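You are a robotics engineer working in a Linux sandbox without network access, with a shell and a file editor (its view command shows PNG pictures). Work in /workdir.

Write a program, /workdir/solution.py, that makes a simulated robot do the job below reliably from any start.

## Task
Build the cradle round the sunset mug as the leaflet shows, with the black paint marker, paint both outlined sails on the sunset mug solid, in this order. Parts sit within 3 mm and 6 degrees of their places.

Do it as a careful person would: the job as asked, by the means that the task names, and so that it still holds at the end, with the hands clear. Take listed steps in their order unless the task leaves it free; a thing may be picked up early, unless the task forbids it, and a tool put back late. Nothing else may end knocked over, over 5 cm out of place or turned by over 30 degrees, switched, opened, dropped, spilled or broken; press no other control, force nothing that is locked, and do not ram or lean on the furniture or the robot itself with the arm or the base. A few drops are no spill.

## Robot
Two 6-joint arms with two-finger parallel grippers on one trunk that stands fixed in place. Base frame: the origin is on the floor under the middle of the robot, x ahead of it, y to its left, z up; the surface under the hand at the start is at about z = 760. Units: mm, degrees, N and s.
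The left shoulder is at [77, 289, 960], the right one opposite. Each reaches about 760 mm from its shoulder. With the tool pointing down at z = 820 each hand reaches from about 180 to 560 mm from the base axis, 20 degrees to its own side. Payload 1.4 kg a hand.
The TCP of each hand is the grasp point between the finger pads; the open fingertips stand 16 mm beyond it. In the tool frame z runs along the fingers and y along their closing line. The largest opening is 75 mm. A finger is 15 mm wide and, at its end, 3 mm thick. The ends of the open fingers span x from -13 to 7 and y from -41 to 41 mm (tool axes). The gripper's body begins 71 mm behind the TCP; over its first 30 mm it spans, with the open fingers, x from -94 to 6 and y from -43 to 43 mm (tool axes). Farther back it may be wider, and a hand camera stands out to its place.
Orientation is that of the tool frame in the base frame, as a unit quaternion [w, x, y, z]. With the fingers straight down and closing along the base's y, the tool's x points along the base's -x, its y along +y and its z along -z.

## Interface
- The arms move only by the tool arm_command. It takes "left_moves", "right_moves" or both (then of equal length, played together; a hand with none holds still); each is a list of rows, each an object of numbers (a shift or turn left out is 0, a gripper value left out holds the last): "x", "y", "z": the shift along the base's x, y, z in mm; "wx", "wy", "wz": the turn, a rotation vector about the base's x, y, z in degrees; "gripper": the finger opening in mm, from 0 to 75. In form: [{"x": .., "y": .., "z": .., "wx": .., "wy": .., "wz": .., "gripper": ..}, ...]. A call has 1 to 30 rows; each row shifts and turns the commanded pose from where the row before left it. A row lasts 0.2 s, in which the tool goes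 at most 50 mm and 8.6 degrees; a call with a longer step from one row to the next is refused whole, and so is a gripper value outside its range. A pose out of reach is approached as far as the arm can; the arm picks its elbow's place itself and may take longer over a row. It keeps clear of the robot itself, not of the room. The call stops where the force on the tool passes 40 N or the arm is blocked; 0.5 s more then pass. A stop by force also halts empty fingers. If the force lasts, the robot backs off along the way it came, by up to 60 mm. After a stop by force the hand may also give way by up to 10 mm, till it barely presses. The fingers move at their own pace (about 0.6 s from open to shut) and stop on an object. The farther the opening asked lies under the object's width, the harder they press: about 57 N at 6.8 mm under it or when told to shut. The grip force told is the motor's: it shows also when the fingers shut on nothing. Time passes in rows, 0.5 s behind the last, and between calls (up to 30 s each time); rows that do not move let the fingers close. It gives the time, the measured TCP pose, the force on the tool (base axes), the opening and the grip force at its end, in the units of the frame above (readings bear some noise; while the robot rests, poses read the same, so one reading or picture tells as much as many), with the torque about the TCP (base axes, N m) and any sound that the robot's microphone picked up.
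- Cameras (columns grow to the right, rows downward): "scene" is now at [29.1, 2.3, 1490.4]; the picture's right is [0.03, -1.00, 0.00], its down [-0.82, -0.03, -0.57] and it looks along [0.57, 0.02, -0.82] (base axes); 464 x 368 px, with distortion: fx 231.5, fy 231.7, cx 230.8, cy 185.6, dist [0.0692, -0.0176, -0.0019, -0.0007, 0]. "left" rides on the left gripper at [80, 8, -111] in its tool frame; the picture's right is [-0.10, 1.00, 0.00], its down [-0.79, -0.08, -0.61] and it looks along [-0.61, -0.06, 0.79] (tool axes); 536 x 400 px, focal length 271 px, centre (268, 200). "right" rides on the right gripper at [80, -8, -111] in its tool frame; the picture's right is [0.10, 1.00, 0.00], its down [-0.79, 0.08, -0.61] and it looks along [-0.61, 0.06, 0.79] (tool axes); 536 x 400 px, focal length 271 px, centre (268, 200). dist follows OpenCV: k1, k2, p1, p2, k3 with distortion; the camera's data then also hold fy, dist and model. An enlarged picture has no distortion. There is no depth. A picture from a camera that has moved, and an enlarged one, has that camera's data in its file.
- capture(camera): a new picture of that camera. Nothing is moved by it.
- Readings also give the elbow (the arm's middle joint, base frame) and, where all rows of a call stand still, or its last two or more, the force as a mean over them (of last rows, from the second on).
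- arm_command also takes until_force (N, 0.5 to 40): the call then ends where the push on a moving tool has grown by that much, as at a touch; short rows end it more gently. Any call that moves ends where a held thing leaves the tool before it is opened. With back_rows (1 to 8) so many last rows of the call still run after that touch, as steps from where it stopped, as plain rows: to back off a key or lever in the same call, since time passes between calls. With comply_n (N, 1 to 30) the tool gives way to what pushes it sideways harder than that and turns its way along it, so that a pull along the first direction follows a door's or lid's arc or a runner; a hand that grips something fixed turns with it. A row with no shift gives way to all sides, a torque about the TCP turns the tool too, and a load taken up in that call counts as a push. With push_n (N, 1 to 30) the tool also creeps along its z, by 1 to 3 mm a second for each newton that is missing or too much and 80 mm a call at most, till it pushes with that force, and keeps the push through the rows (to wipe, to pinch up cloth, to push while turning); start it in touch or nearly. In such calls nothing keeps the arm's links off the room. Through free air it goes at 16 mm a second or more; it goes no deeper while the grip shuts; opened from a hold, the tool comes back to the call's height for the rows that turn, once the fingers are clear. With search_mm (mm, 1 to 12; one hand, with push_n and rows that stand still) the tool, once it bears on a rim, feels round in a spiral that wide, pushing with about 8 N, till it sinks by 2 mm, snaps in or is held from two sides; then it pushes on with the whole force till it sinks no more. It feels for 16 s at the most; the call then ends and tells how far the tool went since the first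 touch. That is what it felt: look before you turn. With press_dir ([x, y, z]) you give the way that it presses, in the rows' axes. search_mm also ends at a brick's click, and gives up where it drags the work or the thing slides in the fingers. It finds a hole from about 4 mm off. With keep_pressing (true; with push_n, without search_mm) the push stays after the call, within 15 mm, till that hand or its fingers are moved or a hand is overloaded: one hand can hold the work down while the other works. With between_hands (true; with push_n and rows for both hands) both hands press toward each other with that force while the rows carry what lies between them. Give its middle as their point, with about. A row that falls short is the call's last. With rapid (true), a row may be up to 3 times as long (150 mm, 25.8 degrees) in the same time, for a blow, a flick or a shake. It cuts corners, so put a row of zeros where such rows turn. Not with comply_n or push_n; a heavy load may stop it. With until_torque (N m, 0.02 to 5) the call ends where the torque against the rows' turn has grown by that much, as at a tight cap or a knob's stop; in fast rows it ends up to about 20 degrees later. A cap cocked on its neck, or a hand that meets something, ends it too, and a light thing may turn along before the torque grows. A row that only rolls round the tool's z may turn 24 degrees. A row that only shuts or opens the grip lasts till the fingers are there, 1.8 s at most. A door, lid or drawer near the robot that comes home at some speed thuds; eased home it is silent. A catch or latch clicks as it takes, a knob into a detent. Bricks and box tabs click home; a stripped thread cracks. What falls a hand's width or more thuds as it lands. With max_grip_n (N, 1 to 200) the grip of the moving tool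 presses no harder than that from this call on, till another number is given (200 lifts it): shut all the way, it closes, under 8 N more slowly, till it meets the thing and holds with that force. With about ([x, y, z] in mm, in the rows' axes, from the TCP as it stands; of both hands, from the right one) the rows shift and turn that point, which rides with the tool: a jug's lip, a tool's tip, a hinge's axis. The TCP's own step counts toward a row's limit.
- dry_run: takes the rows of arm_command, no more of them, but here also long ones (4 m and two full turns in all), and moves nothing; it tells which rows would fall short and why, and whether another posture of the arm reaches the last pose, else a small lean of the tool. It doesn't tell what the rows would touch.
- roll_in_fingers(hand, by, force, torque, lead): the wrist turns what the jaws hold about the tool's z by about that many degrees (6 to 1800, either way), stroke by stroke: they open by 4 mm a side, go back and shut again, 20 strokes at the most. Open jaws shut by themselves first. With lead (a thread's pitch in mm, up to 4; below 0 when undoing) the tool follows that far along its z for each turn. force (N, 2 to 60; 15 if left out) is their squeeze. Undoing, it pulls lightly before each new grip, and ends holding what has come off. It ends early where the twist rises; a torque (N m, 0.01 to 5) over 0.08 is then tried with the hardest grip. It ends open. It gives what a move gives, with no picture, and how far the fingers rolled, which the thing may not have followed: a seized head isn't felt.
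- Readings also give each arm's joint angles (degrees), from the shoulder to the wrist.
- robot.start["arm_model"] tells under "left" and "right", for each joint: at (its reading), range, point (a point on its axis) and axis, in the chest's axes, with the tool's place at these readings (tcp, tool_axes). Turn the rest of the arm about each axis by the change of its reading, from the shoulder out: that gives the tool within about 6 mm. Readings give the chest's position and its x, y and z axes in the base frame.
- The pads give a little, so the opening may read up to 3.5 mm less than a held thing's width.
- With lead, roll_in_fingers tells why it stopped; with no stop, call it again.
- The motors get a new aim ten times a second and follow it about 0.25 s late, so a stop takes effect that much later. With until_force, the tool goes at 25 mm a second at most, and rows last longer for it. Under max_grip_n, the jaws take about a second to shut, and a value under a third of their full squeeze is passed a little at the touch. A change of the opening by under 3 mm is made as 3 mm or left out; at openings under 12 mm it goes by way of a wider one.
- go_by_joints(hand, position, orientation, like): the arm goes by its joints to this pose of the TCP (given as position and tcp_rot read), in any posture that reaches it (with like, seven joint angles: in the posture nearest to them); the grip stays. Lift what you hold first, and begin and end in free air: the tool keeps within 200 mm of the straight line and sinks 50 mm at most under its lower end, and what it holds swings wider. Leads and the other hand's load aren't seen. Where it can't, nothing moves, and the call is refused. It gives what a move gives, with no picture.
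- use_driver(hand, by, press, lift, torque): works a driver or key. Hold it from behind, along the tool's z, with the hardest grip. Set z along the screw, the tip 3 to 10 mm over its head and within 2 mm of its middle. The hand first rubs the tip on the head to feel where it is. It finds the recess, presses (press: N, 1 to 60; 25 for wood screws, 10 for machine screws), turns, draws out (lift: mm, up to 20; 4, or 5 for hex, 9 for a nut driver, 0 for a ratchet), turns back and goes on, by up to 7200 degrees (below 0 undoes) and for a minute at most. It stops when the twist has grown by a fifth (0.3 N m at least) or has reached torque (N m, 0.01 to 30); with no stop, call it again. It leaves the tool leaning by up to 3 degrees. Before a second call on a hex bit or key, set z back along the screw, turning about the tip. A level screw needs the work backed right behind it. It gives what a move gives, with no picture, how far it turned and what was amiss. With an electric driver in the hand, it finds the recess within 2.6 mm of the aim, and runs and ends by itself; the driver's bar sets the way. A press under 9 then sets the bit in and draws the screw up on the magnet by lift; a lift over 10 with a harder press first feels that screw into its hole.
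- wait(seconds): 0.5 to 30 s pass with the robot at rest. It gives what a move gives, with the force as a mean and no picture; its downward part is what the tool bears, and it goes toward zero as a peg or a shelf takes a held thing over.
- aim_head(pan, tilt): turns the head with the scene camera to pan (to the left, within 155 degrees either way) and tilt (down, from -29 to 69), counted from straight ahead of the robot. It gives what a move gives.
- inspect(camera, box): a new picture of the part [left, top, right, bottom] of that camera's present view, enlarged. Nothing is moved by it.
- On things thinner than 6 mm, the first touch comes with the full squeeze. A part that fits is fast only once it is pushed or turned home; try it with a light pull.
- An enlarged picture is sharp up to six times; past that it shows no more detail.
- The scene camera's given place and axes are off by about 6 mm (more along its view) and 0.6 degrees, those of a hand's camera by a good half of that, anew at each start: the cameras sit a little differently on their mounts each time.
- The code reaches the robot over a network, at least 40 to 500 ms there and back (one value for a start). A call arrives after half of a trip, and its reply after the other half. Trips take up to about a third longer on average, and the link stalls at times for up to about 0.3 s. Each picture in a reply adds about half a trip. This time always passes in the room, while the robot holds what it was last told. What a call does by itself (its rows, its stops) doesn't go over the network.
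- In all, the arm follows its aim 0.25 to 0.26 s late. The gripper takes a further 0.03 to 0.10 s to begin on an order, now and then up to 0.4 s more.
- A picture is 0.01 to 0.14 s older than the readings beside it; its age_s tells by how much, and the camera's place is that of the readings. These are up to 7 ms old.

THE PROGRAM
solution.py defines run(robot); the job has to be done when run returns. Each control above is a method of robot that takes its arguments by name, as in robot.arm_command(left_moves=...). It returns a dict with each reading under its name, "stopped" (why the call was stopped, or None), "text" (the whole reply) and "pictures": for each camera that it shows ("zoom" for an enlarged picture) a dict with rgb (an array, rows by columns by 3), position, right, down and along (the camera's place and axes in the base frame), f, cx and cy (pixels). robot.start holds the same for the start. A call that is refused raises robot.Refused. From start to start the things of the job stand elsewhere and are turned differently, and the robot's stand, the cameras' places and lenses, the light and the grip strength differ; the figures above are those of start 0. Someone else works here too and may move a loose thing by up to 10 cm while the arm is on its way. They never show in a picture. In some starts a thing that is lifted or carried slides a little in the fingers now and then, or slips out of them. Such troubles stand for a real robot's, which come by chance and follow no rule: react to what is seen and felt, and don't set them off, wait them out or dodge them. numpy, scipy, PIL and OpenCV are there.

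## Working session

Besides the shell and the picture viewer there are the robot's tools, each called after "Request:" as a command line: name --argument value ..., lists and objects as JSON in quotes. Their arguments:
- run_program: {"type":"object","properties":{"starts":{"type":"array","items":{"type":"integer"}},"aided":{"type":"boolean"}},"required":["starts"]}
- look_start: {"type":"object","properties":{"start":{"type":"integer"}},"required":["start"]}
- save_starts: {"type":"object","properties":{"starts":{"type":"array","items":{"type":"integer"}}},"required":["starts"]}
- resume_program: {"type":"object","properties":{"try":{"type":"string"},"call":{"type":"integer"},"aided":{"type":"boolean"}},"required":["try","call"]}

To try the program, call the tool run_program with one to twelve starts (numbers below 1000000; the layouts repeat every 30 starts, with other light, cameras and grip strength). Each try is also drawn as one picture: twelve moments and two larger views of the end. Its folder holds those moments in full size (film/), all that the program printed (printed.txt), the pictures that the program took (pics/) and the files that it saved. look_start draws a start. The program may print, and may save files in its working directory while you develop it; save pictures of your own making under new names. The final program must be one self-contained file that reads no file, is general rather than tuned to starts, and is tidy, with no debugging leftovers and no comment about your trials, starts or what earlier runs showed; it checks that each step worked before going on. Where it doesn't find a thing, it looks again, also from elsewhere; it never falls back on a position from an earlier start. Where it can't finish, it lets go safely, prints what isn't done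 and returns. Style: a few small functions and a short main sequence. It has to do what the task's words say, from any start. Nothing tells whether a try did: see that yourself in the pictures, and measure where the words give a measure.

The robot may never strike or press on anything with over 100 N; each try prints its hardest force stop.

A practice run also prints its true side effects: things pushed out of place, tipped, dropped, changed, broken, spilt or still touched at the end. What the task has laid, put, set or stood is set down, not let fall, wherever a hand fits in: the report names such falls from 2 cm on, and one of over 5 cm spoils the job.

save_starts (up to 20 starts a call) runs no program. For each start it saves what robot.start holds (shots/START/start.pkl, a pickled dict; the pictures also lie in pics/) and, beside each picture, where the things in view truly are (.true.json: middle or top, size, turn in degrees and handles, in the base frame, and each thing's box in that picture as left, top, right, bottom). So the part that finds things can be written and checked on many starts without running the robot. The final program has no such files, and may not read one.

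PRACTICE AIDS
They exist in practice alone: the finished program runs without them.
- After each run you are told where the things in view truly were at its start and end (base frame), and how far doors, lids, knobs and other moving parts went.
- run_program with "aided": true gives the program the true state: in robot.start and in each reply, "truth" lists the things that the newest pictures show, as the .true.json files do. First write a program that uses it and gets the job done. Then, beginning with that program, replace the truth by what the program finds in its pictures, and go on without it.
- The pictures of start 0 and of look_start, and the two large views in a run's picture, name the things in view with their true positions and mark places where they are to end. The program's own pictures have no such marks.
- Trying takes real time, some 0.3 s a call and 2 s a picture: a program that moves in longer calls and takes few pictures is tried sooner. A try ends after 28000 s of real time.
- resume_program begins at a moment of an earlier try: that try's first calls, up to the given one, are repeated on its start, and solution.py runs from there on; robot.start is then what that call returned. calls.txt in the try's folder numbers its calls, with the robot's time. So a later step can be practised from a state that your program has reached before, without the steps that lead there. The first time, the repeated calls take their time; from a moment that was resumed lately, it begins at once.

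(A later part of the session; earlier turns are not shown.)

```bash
    return plan


def in_sight(bench, kind):
    things = [t for t in bench.but() if t.kind is kind and not t.seat]
    if not things or bench.the(BASE).lost:
        raise Setback(f"no {(BASE if things else kind).name} in sight")
    return things


def add_part(arms, bench):
    """Makes one move toward the leaflet's next step; tells whether the cradle was complete."""
    step = next((s for s in LEAFLET if not any(t.seat is s for t in bench.things)), None)
    if step is None:
        return True

    def plan_for(arm, thing):
        return plan_move(arm, bench, thing, *seat_costs(arm, bench, thing, step))

    plan = take(bench, [plan_for(arm, t) for arm in arms for t in in_sight(bench, step.kind)], plan_for)
    if plan.final:
        seat(plan.arm, bench, plan.thing, step, plan.put)


def fetch_base(arms, bench):
    """Slides the base to where both hands reach all its seats; tells whether it was there."""
    arm, base = arms[1], in_sight(bench, BASE)[0]
    x, y, _ = spot(base.pose)
    if x < 375 and -90 < y < 45 and abs(gap(base.pose, turn("z", arm.bearing(spot(base.pose))))[5]) < 10:
        return True
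    examine(arm, bench, base)
    tool = BASE.grips[grip_costs(arm, BASE, base.pose[None], bench.obstacles(base), 45 * Z)[0].argmin()]
    route = drag_route(arm, bench, tool)
    grasp(arm, bench, base, tool, BASE.widths[0])
    tool, force = inv(base.pose) @ arm.pose, 2.
    for goal in route:
        for _ in range(5):
            way = unit((spot(goal @ tool) - spot(arm.pose)) * (1, 1, 0))
            arm.follow(*(Leg(arm.joints(T @ tool), 12, force * way + Z) for T in between(base.pose, goal, int(norm(gap(goal, base.pose)) / 110) + 1)))
            base.pose = arm.pose @ inv(tool)
            short = (spot(goal @ tool) - spot(arm.pose)) @ way
            force = np.clip(force + .15 * short, 0, 10)
            if short < 6:
                break
    let_go(arm)
    base.pose = shift(*spot(base.pose)[:2], TABLE) @ turn("z", gap(base.pose, np.eye(4))[5])


def take_marker(arm, bench, direct):
    """Moves toward holding the marker nib first, in view of the hand's camera; tells whether it is so held."""
    nib = inv(MARKER.grips)[:, :3, 2]
    costs = np.where((nib[:, 0] > 0) & (nib[:, 2] > .4), 20 * abs(nib[:, 2] - .5), np.inf)

    def plan_for(arm, thing):
        return plan_move(arm, bench, thing, costs, MARKER.grips, direct)

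    return take(bench, [plan_for(arm, in_sight(bench, MARKER)[0])], plan_for).final


E
cat > s9_main.py <<'E'
# ---------------------------------------------------------------- the job

def clear_hands(arms, bench):
    """Sets down whatever a hand still holds and takes both out of the head camera's view."""
    for arm in arms:
        if arm.held:
            thing = next(t for t in bench.things if t.kind is arm.held.kind and t.lost)
            thing.pose = arm.pose @ arm.held.pose
            if arm.opening < 3:
                arm.held = None
            else:
                arm.follow(Leg(raised(arm, arm.joints(arm.pose), 25), 6))
                put_aside(arm, bench, thing)
        if abs(spot(arm.pose)[1]) < 520 or spot(arm.pose)[2] < 960:
            park(arm, bench)


def persist(arms, bench, work, tries):
    """Looks at the table and works on, till work tells that it is done."""
    trouble = "it took too many moves"
    for _ in range(tries):
        try:
            clear_hands(arms, bench)
            bench.survey()
            if work(arms, bench):
                return
        except Setback as setback:
            trouble = setback
            print("Trying again:", setback)
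    raise Setback(trouble)


def ready_marker(arms, bench):
    """Lays the marker out of the base's way, turned so that it can be taken nib first later."""
    examine(arms[1], bench, in_sight(bench, BASE)[0])
    return not take_marker(arms[1], bench, False)


def square_up(arms, bench):
    examine(arms[0], bench, in_sight(bench, BASE)[0])
    return True


def run(robot):
    arms, bench = [Arm(robot, side) for side in SIDE], Bench(robot)
    robot.aim_head(pan=0, tilt=60)
    for work, tries in ((ready_marker, 4), (fetch_base, 5), (square_up, 2), (add_part, 20)):
        persist(arms, bench, work, tries)
E
cd ../dev; cat > t13.py <<'E'
exec(open('load.py').read())
import sys
ims=[];out={}
for s in map(int,sys.argv[1:]):
    L=pickle.load(open(f'../runs/018_start{s}/log.pkl','rb'));t0=time.time()
    b=Bench(None);v=table_map([picture_view(p) for c,p,r in L[1:7]]);t1=time.time()
    b.take_stock(v)
    print(s,round(time.time()-t1,1),len(b.clutter),np.array([fit(t.kind,t.pose,v,5,FLAT,b.but(t))[1].mean() for t in b.things]))
    pickle.dump(([t.pose for t in b.things],[t.kind.solids[0].corners for t in b.clutter]),open(f'/tmp/bench{s}.pkl','wb'))
    ims.append(draw(b.view,b.things+b.clutter)[60:540,100:1100])
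sheet(ims,3,scale=.6)
E
python3 t13.py 0 1 2 3 4 5 6 7 9 20 23 29
```

```text
0 7.6 18 [0.9  0.74 0.88 0.97 1.   0.76 0.98 0.94 0.94 0.93 0.96]
1 7.4 13 [0.9  0.71 0.88 1.   1.   1.   0.97 0.96 1.   0.86 0.91]
2 7.7 18 [0.95 0.7  0.92 1.   1.   1.   0.97 0.98 0.95 0.87 0.78]
3 7.6 19 [0.92 0.64 0.85 1.   1.   1.   0.97 0.97 0.54 0.97 0.95]
4 8.0 13 [0.93 0.67 0.91 1.   1.   1.   0.97 0.97 0.95 0.91 0.97]
5 8.3 24 [0.81 0.61 0.83 1.   1.   0.64 0.95 0.98 0.91 0.9  0.94]
6 7.4 20 [0.87 0.67 0.86 1.   1.   1.   0.99 0.94 0.97 0.78 0.76]
7 8.4 16 [0.81 0.62 0.83 1.   1.   1.   0.96 0.97 0.33 0.97 0.92]
9 8.4 13 [0.88 0.64 0.74 1.   1.   0.7  0.96 0.94 0.98 0.73 0.95]
20 7.6 17 [0.88 0.6  0.84 1.   1.   0.96 0.99 0.97 0.98 0.69 0.72]
23 8.1 14 [0.91 0.72 0.88 0.97 1.   1.   0.97 0.99 0.96 0.92 0.97]
29 8.2 15 [0.87 0.65 0.84 1.   1.   1.   0.98 0.98 0.88 0.95 0.93]
```

View /workdir/pics/m.png

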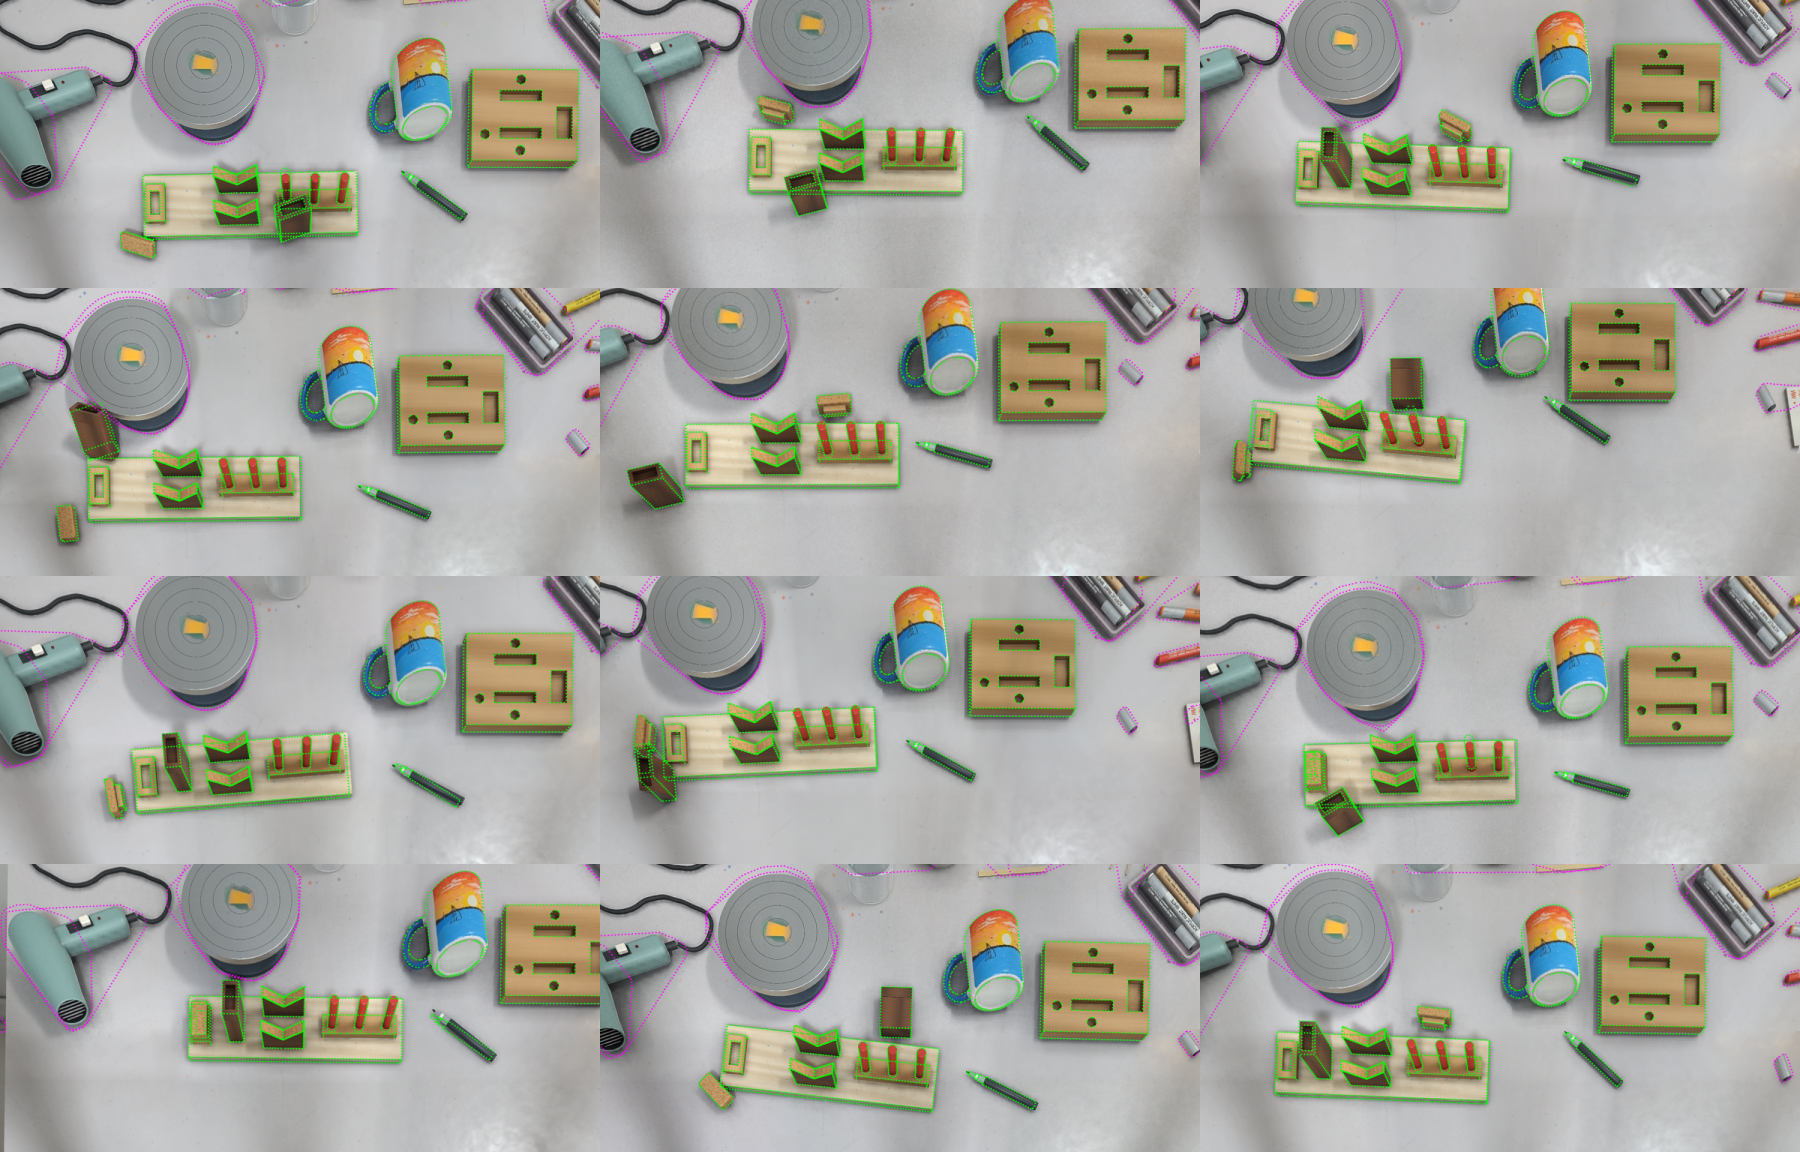

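```bash
cd /workdir && wc -l src/* && ls dev runs | head -100
```

```text
   82 src/s1_geom.py
  191 src/s2_shapes.py
  184 src/s3_vision.py
  161 src/s4_arm.py
  124 src/s5_bench.py
  152 src/s6_plan.py
  267 src/s7_skills.py
   48 src/s9_main.py
 1209 total
dev:
arm.py
e1.py
e_mug.py
e_paint.py
e_survey.py
ex.py
ex2.py
kin.py
load.py
models.py
mont.py
shapefit.py
sys1.pkl
t1.py
t10.py
t11.py
t12.py
t13.py
t14.py
t2.py
t3.py
t4.py
t5.py
t6.py
t7.py
t8.py
t9.py
vis.py
viz.py

runs:
002_start1
004_start1
005_start0
006_start0
007_start0
008_start1
009_start1
010_start0
011_start0
012_start5
013_start0
014_start0
015_start0
016_start0
017_start0
018_start0
018_start1
018_start2
018_start20
018_start23
018_start29
018_start3
018_start4
018_start5
018_start6
018_start7
018_start9
019_start5
020_start0
```

```bash
cd /workdir && cat src/s1_geom.py src/s2_shapes.py
```

```text
"""Builds the mug cradle as its leaflet shows, then paints the mug's two sails solid.

Things are found by fitting their shapes to pictures: roughly in the head camera, exactly in the
camera of the hand that works on them. Lengths are in mm, angles in degrees, poses 4 x 4 matrices.
"""
from collections import namedtuple
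from itertools import product

import cv2
import numpy as np
from numpy.linalg import inv, norm
from scipy.spatial import ConvexHull
from scipy.spatial.transform import Rotation

TABLE = 760.0
SIDE = {"left": 1, "right": -1}
X, Y, Z = np.eye(3)


class Setback(Exception):
    """A step did not work out; it may after a fresh look."""


# ---------------------------------------------------------------- poses

def shift(*p):
    T = np.eye(4)
    T[:3, 3] = np.ravel(p)
    return T


def turn(axes, *angles):
    """Turns about the moving axes, one after the other."""
    T = np.eye(4)
    for axis, angle in zip(axes, np.radians(angles)):
        i, j = {"x": (1, 2), "y": (2, 0), "z": (0, 1)}[axis]
        c, s = np.cos(angle), np.sin(angle)
        T[:, [i, j]] = T[:, [i, j]] @ ((c, -s), (s, c))
    return T


def frame(y, z, origin=(0, 0, 0)):
    T = shift(origin)
    T[:3, :3] = np.c_[np.cross(y, z), y, z]
    return T


def spot(T):
    return T[..., :3, 3]


def moved_to(T, p):
    return shift(p - spot(T)) @ T


def apply(T, points):
    return np.asarray(points, float) @ T[:3, :3].T + T[:3, 3]


def unit(v):
    return v / np.maximum(norm(v, axis=-1, keepdims=True), 1e-9)


def gap(A, B):
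    """The shift and rotation vector that take pose B to pose A."""
    return np.r_[spot(A) - spot(B), Rotation.from_matrix(A[:3, :3] @ B[:3, :3].T).as_rotvec(degrees=True)]


def nudge(T, step):
    out = shift(spot(T) + step[:3])
    out[:3, :3] = Rotation.from_rotvec(step[3:], degrees=True).as_matrix() @ T[:3, :3]
    return out


def between(A, B, count):
    return [nudge(A, gap(B, A) * k / count) for k in range(1, count + 1)]


def yaws(step):
    return np.array([turn("z", a) for a in np.arange(0, 360, step)])


# ---------------------------------------------------------------- shapes

Solid = namedtuple("Solid", "corners planes paint")


def ring(r, at, n=24):
    a = np.arange(n) * 2 * np.pi / n
    return np.c_[r * np.cos(a), r * np.sin(a), 0 * a] + at


def rect(w, h, at, r=0):
    corners = np.array([(1, 1, 0), (-1, 1, 0), (-1, -1, 0), (1, -1, 0)]) * (w / 2 - r, h / 2 - r, 0) + at
    return np.vstack([np.roll(ring(r, c, 12), -3 * k, 0)[:4] for k, c in enumerate(corners)]) if r else corners


def block(w, h, z0, z1, x=0, y=0):
    return [rect(w, h, (x, y, z)) for z in (z0, z1)]


def cushion(w, h, z0, z1, r):
    arc = [(r - r * np.cos(a), r * np.sin(a) + .05) for a in np.radians([0, 30, 60, 90])]
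    levels = [(z0 + d, k) for d, k in arc] + [(z1 - d, k) for d, k in arc[::-1]]
    return [rect(w - 2 * (r - k), h - 2 * (r - k), (0, 0, z), k) for z, k in levels]


def lathe(profile, n=24):
    return [ring(r, (0, 0, z), n) for r, z in profile]


def solids_of(loft, paint):
    """A loft (a stack of outlines) as convex pieces; paint is one name, or one for each piece."""
    hulls = [ConvexHull(np.vstack(pair)) for pair in zip(loft, loft[1:])]
    if isinstance(paint, str):
        whole = ConvexHull(np.vstack(loft))
        hulls = [whole] if whole.volume < 1.001 * sum(h.volume for h in hulls) else hulls
        paint = [paint] * len(hulls)
    return [Solid(h.points[h.vertices], np.unique(h.equations.round(4), axis=0), p) for h, p in zip(hulls, paint)]


def edges_of(loft):
    """Rows of: both ends, the normals of both faces, and whether the edge is sharp."""
    a = np.array(loft, float)
    b = np.roll(a, -1, 1)
    walls = unit(np.cross(b[1:] - a[:-1], a[1:] - b[:-1]))
    first, last = (unit(np.cross(a[k], b[k]).sum(0)) + 0 * a[:1] for k in (0, -1))
    faces = np.vstack([-first, walls, last])
    rows = np.vstack([np.dstack(e).reshape(-1, 12) for e in
                      ((a, b, faces[:-1], faces[1:]), (a[:-1], a[1:], walls, np.roll(walls, 1, 1)))])
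    return np.c_[rows, (rows[:, 6:9] * rows[:, 9:]).sum(1) < .6]


def along_edges(edges, step):
    run = edges[:, 3:6] - edges[:, :3]
    ends = np.cumsum(norm(run, axis=1))
    at = np.arange(step / 2, ends[-1], step)
    i = np.searchsorted(ends, at)
    return edges[i, 3:6] - unit(run[i]) * (ends[i] - at)[:, None], unit(run[i])


class Shape:
    """Painted lofts, and the rims of holes in their faces."""

    def __init__(self, lofts, rims=(), facing=Z):
        self.solids = [s for loft, paint in lofts for s in solids_of(loft, paint)]
        self.paints = sorted({s.paint for s in self.solids})
        self.edges = np.vstack([edges_of(loft) for loft, _ in lofts] +
                               [np.r_[a, b, facing, facing, 1] for r in rims for a, b in zip(r, np.roll(r, 1, 0))])
        self.corners = np.vstack([s.corners for s in self.solids])
        self.low, self.high = self.corners.min(0), self.corners.max(0)
        self.radius = norm(self.corners, axis=1).max()

    def distance(self, points, enough=30):
        """How far the points lie outside, up to enough."""
        out = np.full(len(points), float(enough))
        near = np.flatnonzero(((points > self.low - enough) & (points < self.high + enough)).all(1))
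        for part, solid in product(np.array_split(near, 1 + len(near) // 20000), self.solids):
            out[part] = np.minimum(out[part], (points[part] @ solid.planes[:, :3].T + solid.planes[:, 3]).max(1))
        return out

    def skin(self, step):
        """Points on the edges and faces, about step apart."""
        points = [self.corners, along_edges(self.edges, step / 2)[0]]
        blend = np.array([w for w in product(range(13), repeat=3) if sum(w) == 12]) / 12
        points += [(blend @ s.corners[ConvexHull(s.corners).simplices]).reshape(-1, 3) for s in self.solids]
        points = np.vstack(points)
        return points[np.unique(np.floor(points / step), axis=0, return_index=True)[1]]

    def hides(self, eye, points, margin):
        hidden = np.zeros(len(points), bool)
        for solid in self.solids:
            rate = (points - eye) @ solid.planes[:, :3].T + 1e-9
            at = (margin - solid.planes @ np.r_[eye, 1]) / rate
            hidden |= np.where(rate < 0, at, 0).max(1) < np.where(rate > 0, at, 1).min(1)
        return hidden

    def outline(self, eye, step):
        """Points and directions of the edges that show from eye."""
        sight = eye - self.edges[:, :3]
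        a, b = ((sight * self.edges[:, k:k + 3]).sum(1) > 0 for k in (6, 9))
        points, runs = along_edges(self.edges[(a != b) | (a & (self.edges[:, 12] > 0))], step)
        shown = ~self.hides(eye, points, -.15)
        return points[shown], runs[shown]


def pinches(axis, width, points, depths=(5, 9, 12.5), angles=range(0, 360, 10)):
    """Tool poses that close along axis on these points, each with its width and a cost for being shallow."""
    axis = unit(np.array(axis, float))
    ahead = -Z if abs(axis[2]) < .01 else -Y
    return [(frame(sign * axis, ahead, p) @ turn("y", a) @ shift(0, 0, -depth), width, (depth / 12) ** 4)
            for sign, p, depth, a in product((1, -1), points, depths, angles)]


class Kind(Shape):
    """A shape with the ways it rests, the turns that leave it unchanged and the ways to hold it."""

    def __init__(self, name, lofts, rims=(), facing=Z, rests=((0, 0),), twins=yaws(360), grips=(), weight=0.):
        super().__init__(lofts, rims, facing)
        self.name, self.twins, self.weight = name, np.array(twins), weight
        self.rests = [turn("xyz", *angles) for angles in rests]
        self.grips, self.widths, self.grip_costs = (np.array([g[k] for g in grips]) for k in range(3))
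        self.points = self.skin(6 + self.radius / 10)


def mug_lofts():
    foot = [(34 + 7 * np.sin(a), -41 - 7 * np.cos(a)) for a in np.radians([0, 30, 60, 90])]
    handle = [[(50 + (28.5 + 4.3 * c) * np.cos(a), 7 * s, 1 + (32.5 + 4.3 * c) * np.sin(a)) for c, s, _ in ring(1, 0, 12)]
              for a in np.radians(np.linspace(-110, 110, 13))]
    return [(lathe(foot + [(41, -5), (41, 30), (41, 47.3)], 48), ["white"] * 3 + ["blue", "sunset", "red"]),
            ([section[::-1] for section in handle], "blue")]


def handle_pinches():
    return [grip for a in np.radians([4, -10, -25, -45])
            for grip in pinches((32.5 * np.cos(a), 0, 28.5 * np.sin(a)), 9,
                                [(50 + 28.5 * np.cos(a), 0, 1 + 32.5 * np.sin(a))], [11], range(-55, 56, 5))]


def vee_lofts():
    def slab(low, high):
        return [[(x, -8, low(z)), (x, 8, low(z)), (x, 8, high(z)), (x, -8, high(z))] for x, z in ((-33, 22), (0, 0), (33, 22))]
    return [(slab(lambda z: -22, lambda z: z - .2), "brown"), (slab(lambda z: z - .2, lambda z: z), "amber")]


BASE = Kind("cradle base", [(block(146, 170, 4, 22), "amber")],
            [rect(17.6, 67.6, (x, 7, 22)) for x in (-29, 31)] + [rect(51.6, 25.6, (-12, -63, 22))] +
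            [ring(7.8, (x, y, 22)) for x, y in ((-56.8, 7), (56.8, 7), (-31, 64))],
            grips=pinches(Y, 9.2, [(-12, -80.4, 18)], [12], range(-40, 41, 10)))
BOARD = Kind("ware board", [(block(350, 100, 0, 10), "pale"), (block(116, 30, 9, 20, 104), "amber"),
                            (block(30, 60, 9, 20, -153), "amber")], [rect(15.6, 37.6, (-153, 0, 20))])
MUG = Kind("sunset mug", mug_lofts(), [ring(33.5, (0, 0, -48), 48)], -Z, rests=[(90, 0, -26), (-90, 0, 26)],
           grips=handle_pinches(), weight=3.3)
PEG = Kind("stop peg", [(lathe([(6, -32), (7, -31), (7, 31), (6, 32)]), "red")], rests=[(0, 0), (90, 0)],
           twins=[turn("x", flip) @ T for flip in (0, 180) for T in yaws(15)],
           grips=pinches(Y, 14, [(0, 0, 23)]))
VEE = Kind("vee block", vee_lofts(), rests=[(0, 0), (90, 0), (0, 90), (180, 0)], twins=yaws(180),
           grips=pinches(X, 66, [(0, 0, 9)]) + pinches(Y, 16, [(0, 0, -6), (21, 0, 4)]))
REST = Kind("hand rest", [(block(24, 50, -33, 33), "brown")], [rect(15.6, 37.6, (0, 0, 33))],
            rests=[(0, 0), (90, 0), (0, 90), (180, 0)], twins=yaws(180), weight=.5,
            grips=[g for axis, width in ((X, 24), (Y, 50)) for g in pinches(axis, width, [(0, 0, 21), (0, 0, -15)])])
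PAD = Kind("cork pad", [(cushion(26, 54, -1, 11, 3), "amber"), (block(14, 36, -11, 0), "amber")],
           rests=[(0, 0), (0, 49), (0, 90), (180, 0)], twins=yaws(180),
           grips=pinches(Y, 54, [(0, 0, 5)]) + pinches(X, 26, [(0, 0, 5)]) + pinches(Z, 22, [(0, 0, 0)]))
MARKER = Kind("black paint marker",
              [(lathe([(5, -62), (6, -61), (6, 30.3)], 16), "black"),
               (lathe([(4.6, 29), (4.6, 41.5), (3.8, 41.8), (3.8, 47), (2.6, 47.3), (2.1, 57.4)], 16), "white"),
               (lathe([(1.5, 56.4), (1.5, 59), (1, 61.2), (.4, 62)], 16), "black")],
              rests=[(0, 90)], twins=yaws(180), grips=pinches(Y, 12, [(0, 0, 8)], [11], range(0, 360, 5)))

FINGER = [rect(x1 - x0, thick, ((x0 + x1) / 2, thick / 2, z)) for z, x0, x1, thick in
          ((-71, -94, 13, 22), (-50, -94, 13, 22), (-34, -53, 10, 16), (-12, -32, 7, 6.5), (16, -5.5, 6.5, 2.3))]
WRIST = Shape([(loft, "black") for loft in (block(104, 96, -110, -62, -44), block(60, 60, -240, -110, -44),
                                            block(90, 30, -135, -119, 30), block(40, 46, -143, -103, 88))])
PLATE = Shape([(block(380, 900, 785, 878), "black")])


def fingers(opening, levels=FINGER):
    right = [level + (0, opening / 2, 0) for level in levels]
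    return Shape([(right, "black"), ([level[::-1] * (1, -1, 1) for level in right], "black")])


class Thing:
    """A shape somewhere; seat is the leaflet's step in which it was seen to sit."""

    def __init__(self, kind, pose, lost=False):
        self.kind, self.pose, self.lost, self.seat = kind, pose, lost, None

    @property
    def corners(self):
        return apply(self.pose, self.kind.corners)
```

```bash
cd /workdir && cat src/s3_vision.py src/s4_arm.py
```

```text
# ---------------------------------------------------------------- pictures

# Each paint's range of hue, of saturation and of brightness, all from the logarithms of the colours.
PAINTS = {"pale": ((52, 85), (.09, .29), (-1, 9)), "amber": ((51.5, 68), (.3, .75), (-9, 9)),
          "brown": ((28, 51.5), (.17, .68), (-9, -.15)), "red": ((-5, 28), (.55, 9), (-9, 9)),
          "sunset": ((28, 88), (.55, 9), (-9, 9)), "blue": ((180, 230), (.4, 9), (-9, 9)),
          "black": ((-999, 999), (-9, .22), (-9, -.65)), "white": ((-999, 999), (-9, .1), (-.65, 9))}


def band(values, low, high, soft):
    return np.clip(np.minimum(values - low, high - values) / soft + .5, 0, 1)


def table_colour(rgb):
    pixels = rgb.reshape(-1, 3)[::7].astype(np.float32)
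    grey = pixels[pixels.min(1) >= min(.8, (pixels.min(1) / (pixels.max(1) + 1)).max()) * pixels.max(1)]
    return np.median(grey[grey[:, 1] >= .7 * np.percentile(grey[:, 1], 85)], 0) + 1


class View:
    """A picture, scaled so that the table is about 1, with its pinhole camera."""

    def __init__(self, image, pose, f, centre):
        self.image, self.pose, self.f, self.centre = image.astype(np.float32), pose, f, np.array(centre)
        self.eye = spot(pose)
        self.light = cv2.GaussianBlur(self.image ** 2.2, (0, 0), .7)
        r, g, b = cv2.split(np.log(cv2.GaussianBlur(self.image, (0, 0), .8) + .04))
        self.tones = (np.degrees(np.arctan2(g - b, r - g)) + 60) % 360 - 60, np.hypot(r - g, g - b), r

    def paint(self, *names):
        """How surely each pixel shows one of these paints."""
        return sum(np.prod([band(t, *limits, soft) for t, limits, soft in zip(self.tones, PAINTS[n], (5, .06, .2))], 0)
                   for n in names).clip(0, 1).astype(np.float32)

    def project(self, points):
        q = (points - self.eye) @ self.pose[:3, :3]
        return q[..., :2] / np.maximum(q[..., 2:], 5) * self.f + self.centre

    def ray(self, uv):
        flat = (np.asarray(uv) - self.centre) / self.f
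        return flat @ self.pose[:3, :2].T + self.pose[:3, 2]

    def on_level(self, uv, z):
        ray = self.ray(uv)
        return self.eye + ray * (z - self.eye[2]) / ray[..., 2:]

    def inside(self, uv, margin=3):
        return ((uv > margin) & (uv < np.array(self.image.shape[1::-1]) - 1 - margin)).all(-1)

    def toward(self, point, pixel, size):
        """This picture as a small camera at the same place would see it, aimed at point."""
        ahead = unit(point - self.eye)
        pose = frame(unit(np.cross(ahead, self.pose[:3, 0])), ahead, self.eye)
        f, centre = norm(point - self.eye) / pixel, (size - 1) / 2
        rays = (np.dstack(np.meshgrid(range(size), range(size))) - centre) / f @ pose[:3, :2].T + ahead
        smooth = cv2.GaussianBlur(self.image, (0, 0), .3 * self.f / f + .1)
        return View(sample(smooth, self.project(self.eye + 100 * rays)), pose, f, (centre, centre))

    def cover(self, things, paint=None, grow=1):
        """The pixels where the things show, or their parts of one paint."""
        mask = np.zeros(self.image.shape[:2], np.uint8)
        for thing in things:
            for solid in thing.kind.solids:
                if paint is None or solid.paint in (paint, "any"):
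                    fill(mask, self.project(apply(thing.pose, solid.corners)), 1)
        return cv2.dilate(mask, disc(grow))


def picture_view(picture, pose=None, like=None):
    """A robot's picture as a View; like is a picture of the same camera that shows its colour cast."""
    if pose is None:
        ahead = unit(np.array(picture["along"]))
        pose = frame(unit(np.cross(ahead, picture["right"])), ahead, picture["position"])
    white = table_colour((like or picture)["rgb"])
    rgb = picture["rgb"] * (white[1] / white)
    return View(rgb / max(table_colour(rgb)[1], np.percentile(rgb[..., 0], 70)), pose, picture["f"], (picture["cx"], picture["cy"]))


def enlarge(robot, camera, lens, points, margin):
    """A new picture of the part of a camera's view that holds these points, given in its own frame."""
    size = np.array(lens["rgb"].shape[1::-1])
    low, high = ((points[:, :2] + m) / points[:, 2:].clip(20) * lens["f"] + (lens["cx"], lens["cy"]) for m in (-margin, margin))
    low, high = low.min(0).clip(0, size - 40), high.max(0).clip(40, size)
    if (high - low > .9 * size[0]).any():
        return robot.capture(camera=camera)["pictures"][camera]
    return robot.inspect(camera=camera, box=np.r_[low, high].astype(int).tolist())["pictures"]["zoom"]


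def sample(image, uv):
    uv = uv.astype(np.float32)
    return cv2.remap(image, uv[..., 0], uv[..., 1], cv2.INTER_LINEAR, borderMode=cv2.BORDER_REPLICATE)


def disc(radius):
    return cv2.getStructuringElement(cv2.MORPH_ELLIPSE, (2 * radius + 1, 2 * radius + 1))


def fill(mask, uv, value):
    cv2.fillConvexPoly(mask, cv2.convexHull((uv.clip(-9000, 9000) * 8).astype(np.int32)), value, shift=3)


def shown_outline(shape, T, eye, step, others):
    points, runs = shape.outline(apply(inv(T), eye), step)
    for other in others:
        back = inv(other.pose)
        keep = ~other.kind.hides(apply(back, eye), apply(back @ T, points), -1 if other.kind in (BASE, BOARD) else 1.5)
        points, runs = points[keep], runs[keep]
    return points, runs


def edges_across(view, uv, normal, reach, painted):
    """Offsets and strengths of the picture's edges along each normal that have the right paint on one side."""
    steps = np.arange(-reach - 3, reach + 4.)
    line = uv[:, None] + normal[:, None] * steps[:, None]
    light = sum(sample(view.light, line + side * normal[:, None, ::-1] * (1, -1)) for side in (-1.5, 0, 1.5)) / 3
    slope = norm(light[:, 3:-1] - light[:, 1:-3], axis=2)
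    a, b, c = slope[:, :-2], slope[:, 1:-1], slope[:, 2:]
    offset = steps[3:-3] + np.clip(.5 * (a - c) / np.minimum(a - 2 * b + c, -1e-6), -.5, .5)
    tone, paint = light ** .3, sample(painted, line)
    strength = np.clip(norm(tone[:, 4:-2] - tone[:, 2:-4], axis=2) * 12 - .25, 0, 1)
    return offset, strength * ((b >= a) & (b > c)) * np.maximum(paint[:, :-6], paint[:, 6:])


def fit(shape, T, view, slack, doubt, others=(), axes=np.eye(4)):
    """Moves a shape onto the picture's edges from up to slack away; doubt is the spread of T along axes.

    Returns the pose, and for each point of the outline whether an edge lies there."""
    start, painted = T, view.paint(*shape.paints)
    both = np.kron(np.eye(2), axes[:3, :3])
    prior = both @ np.diag(1 / np.square(doubt)) @ both.T
    pixel = norm(spot(T) - view.eye) / view.f
    for reach in np.geomspace(max(slack / pixel, 3), 3, 4).round():
        points, runs = shown_outline(shape, T, view.eye, 4 * pixel, others)
        keep = view.inside(view.project(apply(T, points)))
        if keep.sum() < 12:
            return start, np.zeros(1, bool)
        points, uv = points[keep], view.project(apply(T, points[keep]))
        normal = unit(view.project(apply(T, points + .1 * runs[keep])) - uv)[:, ::-1] * (1, -1)
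        offset, strength = edges_across(view, uv, normal, reach, painted)
        for spread in reach * np.array([.6, .45, .3, .25]):
            seen = apply(T, points)
            q = apply(inv(view.pose), seen)
            miss = offset - ((view.project(seen) - uv) * normal).sum(1)[:, None]
            vote = strength * np.exp(-.5 * (miss / spread) ** 2)
            votes = vote.sum(1)
            J = np.c_[normal, -(normal * q[:, :2]).sum(1) / q[:, 2]] * (view.f / q[:, 2:]) @ view.pose[:3, :3].T
            J = np.c_[J, np.radians(np.cross(seen - spot(T), J))]
            JW = J.T * votes / (votes + .15) / spread ** 2 * min(1, 80 / len(points))
            T = nudge(T, np.linalg.solve(JW @ J + prior, JW @ ((vote * miss).sum(1) / (votes + 1e-9)) - prior @ gap(T, start)))
    return T, votes > .1


def match_paints(kind, turns, view, near, slack, others):
    """For each turn of a kind: how well its paints fit the picture within slack of near, and on which ray."""
    pixel, size = kind.radius / 22, 58
    play = int(slack / pixel) + 1
    small = view.toward(near, pixel, size + 2 * play)
    masks = {p: (small.paint(p), small.cover(others, p).astype(np.float32)) for p in kind.paints}
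    own = np.dstack([mask * (1 - .5 * taken) for mask, taken in masks.values()])
    stray = sum(mask * (1 - taken) for p, (mask, taken) in masks.items() if p != "white")
    scores, rays = [], []
    for T in turns:
        T, labels = moved_to(T, near), np.zeros((size, size), np.uint8)
        placed = [(apply(T, s.corners), kind.paints.index(s.paint) + 1) for s in kind.solids]
        for corners, label in sorted(placed, key=lambda s: -norm(s[0].mean(0) - view.eye)):
            fill(labels, small.project(corners) - play, label)
        body = (labels > 0).astype(np.float32)
        layers = (labels[..., None] == 1 + np.arange(len(kind.paints))).astype(np.float32)
        around = cv2.matchTemplate(stray, cv2.dilate(body, disc(4)) - body, cv2.TM_CCORR)
        _, score, _, at = cv2.minMaxLoc(cv2.matchTemplate(own, layers, cv2.TM_CCORR) / (body.sum() + around))
        scores.append(score)
        rays.append(small.ray(small.centre + at - play))
    return np.array(scores), unit(np.array(rays))


def best_distinct(turns, scores, count):
    """Indices of the best scoring turns, no two of them alike."""
    scores, chosen = scores.copy(), []
    while len(chosen) < count and scores.max() > 0:
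        chosen.append(scores.argmax())
        scores[(turns[:, :3, :3] * turns[chosen[-1], :3, :3]).sum((1, 2)) > 2.8] = 0
    return chosen


# ---------------------------------------------------------------- arms

LINKS = [((0, 0, 0), "z", 0), ((20, 0, 0), "y", 0), ((0, 0, 264), "y", -90), ((245, 0, 60), "y", 0),
         ((74, 0, 0), "z", 0), ((0, 0, 0), "x", 0)]
JOINT_LOW, JOINT_HIGH = np.array([(-110, -80, 30, -82, -68, -113), (110, 110, 168, 84, 68, 113)])
GIVE = np.degrees(1 / np.array([80e3, 80e3, 80e3, 10e3, 10e3, 10e3]))  # degrees per N mm
RUN_UP = np.array([.9, .7, .7, .7, 1.5, 1.5])
FINGER_POINTS, WRIST_POINTS = Shape([(FINGER, "black")]).skin(11), WRIST.skin(24)
Leg = namedtuple("Leg", "joints pace push", defaults=(25, np.zeros(3)))


def hand_points(opening):
    finger = FINGER_POINTS + (0, opening / 2, 0)
    return np.vstack([finger, finger * (1, -1, 1), WRIST_POINTS])


def pointing(point, bearing, tilt=0, roll=0):
    """The tool at point, turned from straight down by tilt toward bearing."""
    return shift(point) @ turn("zyzy", bearing, -tilt, roll, 180)


def rows_between(A, B, **extra):
    step = gap(B, A)
    count = int(max(norm(step[:3]) / 49, norm(step[3:]) / 8.5)) + 1
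    return [dict(zip(("x", "y", "z", "wx", "wy", "wz"), (step / count).tolist()), **extra)] * count


class Arm:
    """One soft arm. Its true pose is its reading, shifted by offset and turned by twist."""

    def __init__(self, robot, side):
        self.robot, self.side = robot, side
        self.shoulder = np.array([60, 300 * SIDE[side], 960])
        self.offset, self.twist, self.held = np.zeros(3), np.eye(4), None
        self.note(robot.start)
        self.friction, self.lean = np.array([.2, .55, .5, .35, .4, .4]), np.zeros(6)
        self.forget_aim()
        self.lens = robot.start["pictures"][side]
        self.camera = inv(self.reading) @ picture_view(self.lens).pose
        tips, _ = fit(fingers(self.opening, FINGER[2:]), np.eye(4), picture_view(self.lens, self.camera), 6, (3, 3, 3, .1, .1, .1))
        self.camera = inv(tips) @ self.camera

    def note(self, reply):
        self.reading = shift(reply[self.side + "_position"])
        self.reading[:3, :3] = Rotation.from_quat(np.roll(reply[self.side + "_tcp_rot"], -1)).as_matrix()
        self.opening = reply[self.side + "_gripper_width"]

    def forget_aim(self):
        """Starts anew to learn how the robot's commanded pose differs (drift) from the one kept here (aim)."""
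        self.aim, self.drift = self.reading, np.zeros(6)
        self.unsure = np.diag(np.square([5, 5, 5, .6, .6, .6, .1, .2, .2, .15, .15, .15]))

    @property
    def pose(self):
        return shift(self.offset) @ self.reading @ self.twist

    def bearing(self, point):
        return np.degrees(np.arctan2(*(point - self.shoulder)[1::-1]))

    def joints(self, poses):
        T = poses @ inv(self.twist)
        x, y, z = (T[..., :3, k] for k in range(3))
        wrist = spot(T) - 166.3 * z - 44 * x - self.offset - self.shoulder
        out = unit(wrist * (1, 1, 0))
        across = np.cross(Z, out)
        pitch = np.arctan2(-z[..., 2], (z * out).sum(-1))
        r, h = (wrist * out).sum(-1) - 20 - 74 * np.cos(pitch), wrist[..., 2] + 74 * np.sin(pitch)
        upper, lower, span = 264, np.hypot(245, 60), np.hypot(r, h)
        bend = np.arccos(np.clip((span ** 2 - upper ** 2 - lower ** 2) / (2 * upper * lower), -1, 1))
        shoulder = np.arctan2(r, h) - np.arctan2(lower * np.sin(bend), upper + lower * np.cos(bend))
        elbow = bend + np.arctan2(60, 245)
        return np.degrees(np.stack([np.arctan2(out[..., 1], out[..., 0]), shoulder, elbow, pitch - shoulder - elbow + np.pi / 2,
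                                    np.arcsin((z * across).sum(-1).clip(-1, 1)),
                                    np.arctan2((x * across).sum(-1), (y * across).sum(-1))], -1))

    def chain(self, joints):
        """The reading at these joint angles, and each joint's place and axis."""
        T, places, axes = shift(self.shoulder), [], []
        for (link, axis, zero), angle in zip(LINKS, joints):
            T = T @ shift(link) @ turn(axis, angle + zero)
            places.append(spot(T))
            axes.append(T[:3, "xyz".index(axis)])
        return T @ shift(166.3, 0, -44) @ turn("y", 90), np.array(places), np.array(axes)

    def pose_at(self, joints):
        return shift(self.offset) @ self.chain(joints)[0] @ self.twist

    def strain(self, poses):
        """How awkward the poses are; infinite out of reach."""
        q = self.joints(poses)
        spare = np.minimum(q - JOINT_LOW, JOINT_HIGH - q)
        return np.where(spare.min(-1) > 0, np.exp(-spare.clip(0) / 8).sum(-1) + 3 * (1 + poses[..., 2, 2]), np.inf)

    def steps(self, a, b, pace):
        apart = gap(self.chain(a)[0], self.chain(b)[0])
        return int(max(norm(apart[:3]), 6 * norm(apart[3:]), 6 * abs(a - b).max()) / pace) + 2

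    def send(self, rows):
        for k in range(0, len(rows), 30):
            reply = self.robot.arm_command(**{self.side + "_moves": rows[k:k + 30]})
            self.note(reply)
            if reply["stopped"]:
                self.forget_aim()
                raise Setback(f"the {self.side} arm stopped: {reply['stopped']}")

    def command_for(self, joints, push, laden):
        """The pose to ask for so that the arm gets to these joints against friction, its load and a push."""
        T, places, axes = self.chain(joints)
        torque = np.cross(spot(T) - places, push)
        if self.held and laden:
            torque += np.cross(spot(T @ self.held.pose) - places, self.held.kind.weight * Z)
        return nudge(self.chain(joints + self.lean * self.friction + GIVE * (torque * axes).sum(1))[0], self.drift)

    def follow(self, *legs, laden=True, **gripper):
        at, push, rows = self.joints(self.pose), np.zeros(3), []
        for leg in legs:
            start, more = at, []
            for share in np.sin(np.linspace(0, np.pi / 2, self.steps(start, leg.joints, leg.pace) + 1)[1:]) ** 2:
                last, at = at, start + share * (leg.joints - start)
                self.lean = np.clip(self.lean + (at - last) / .1, -1, 1)
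                aim = self.command_for(at, push + min(1, 3 * share) * (leg.push - push), laden)
                more += rows_between(self.aim, aim, **gripper)
                self.aim = aim
            if len(rows) + len(more) > 30:
                self.send(rows)
                rows = []
            rows, push = rows + more, leg.push
        self.send(rows)

    def learn(self, wanted):
        """Updates drift and friction from where a move through free air came to rest."""
        T, places, axes = self.chain(wanted)
        H = np.c_[inv(np.c_[np.radians(np.cross(axes, spot(T) - places)), axes].T), np.diag(self.lean)]
        self.unsure += np.diag(np.square([.4, .4, .4, .04, .04, .04] + [.03] * 6))
        gain = self.unsure @ H.T @ inv(H @ self.unsure @ H.T + np.diag(np.square([.08, .15, .2, .2, .15, .2])))
        change = gain @ (wanted - self.joints(self.pose)).clip(-2, 2)
        self.drift, self.friction = self.drift + change[:6], (self.friction + change[6:]).clip(0, 1.5)
        self.unsure -= gain @ H @ self.unsure

    def go(self, *poses, pace=8, **gripper):
        self.follow(*(Leg(self.joints(T), pace) for T in poses), **gripper)

    def run_up(self, hover, goal):
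        """Legs to goal by way of hover on which no joint turns back, so that friction acts alike each time."""
        a, b = self.joints(hover), self.joints(goal)
        return [Leg(a - RUN_UP * np.where(b - a < -.25, -1, 1) * np.where(abs(b - a) < .25, (1, 1, 1, 1, -1, 1), 1), 8), Leg(a, 6), Leg(b, 3)]

    def grip(self, opening):
        self.send([{"gripper": float(opening)}, {"x": 0}])

    def hiders(self):
        """What the hand itself puts into its camera's view."""
        return [Thing(fingers(self.opening), self.pose)]

    def look(self, points, margin):
        """A picture of these points with a margin round them, enlarged as far as that allows."""
        camera = self.pose @ self.camera
        picture = enlarge(self.robot, self.side, self.lens, apply(inv(camera), points), margin)
        return picture_view(picture, camera, self.lens)
```

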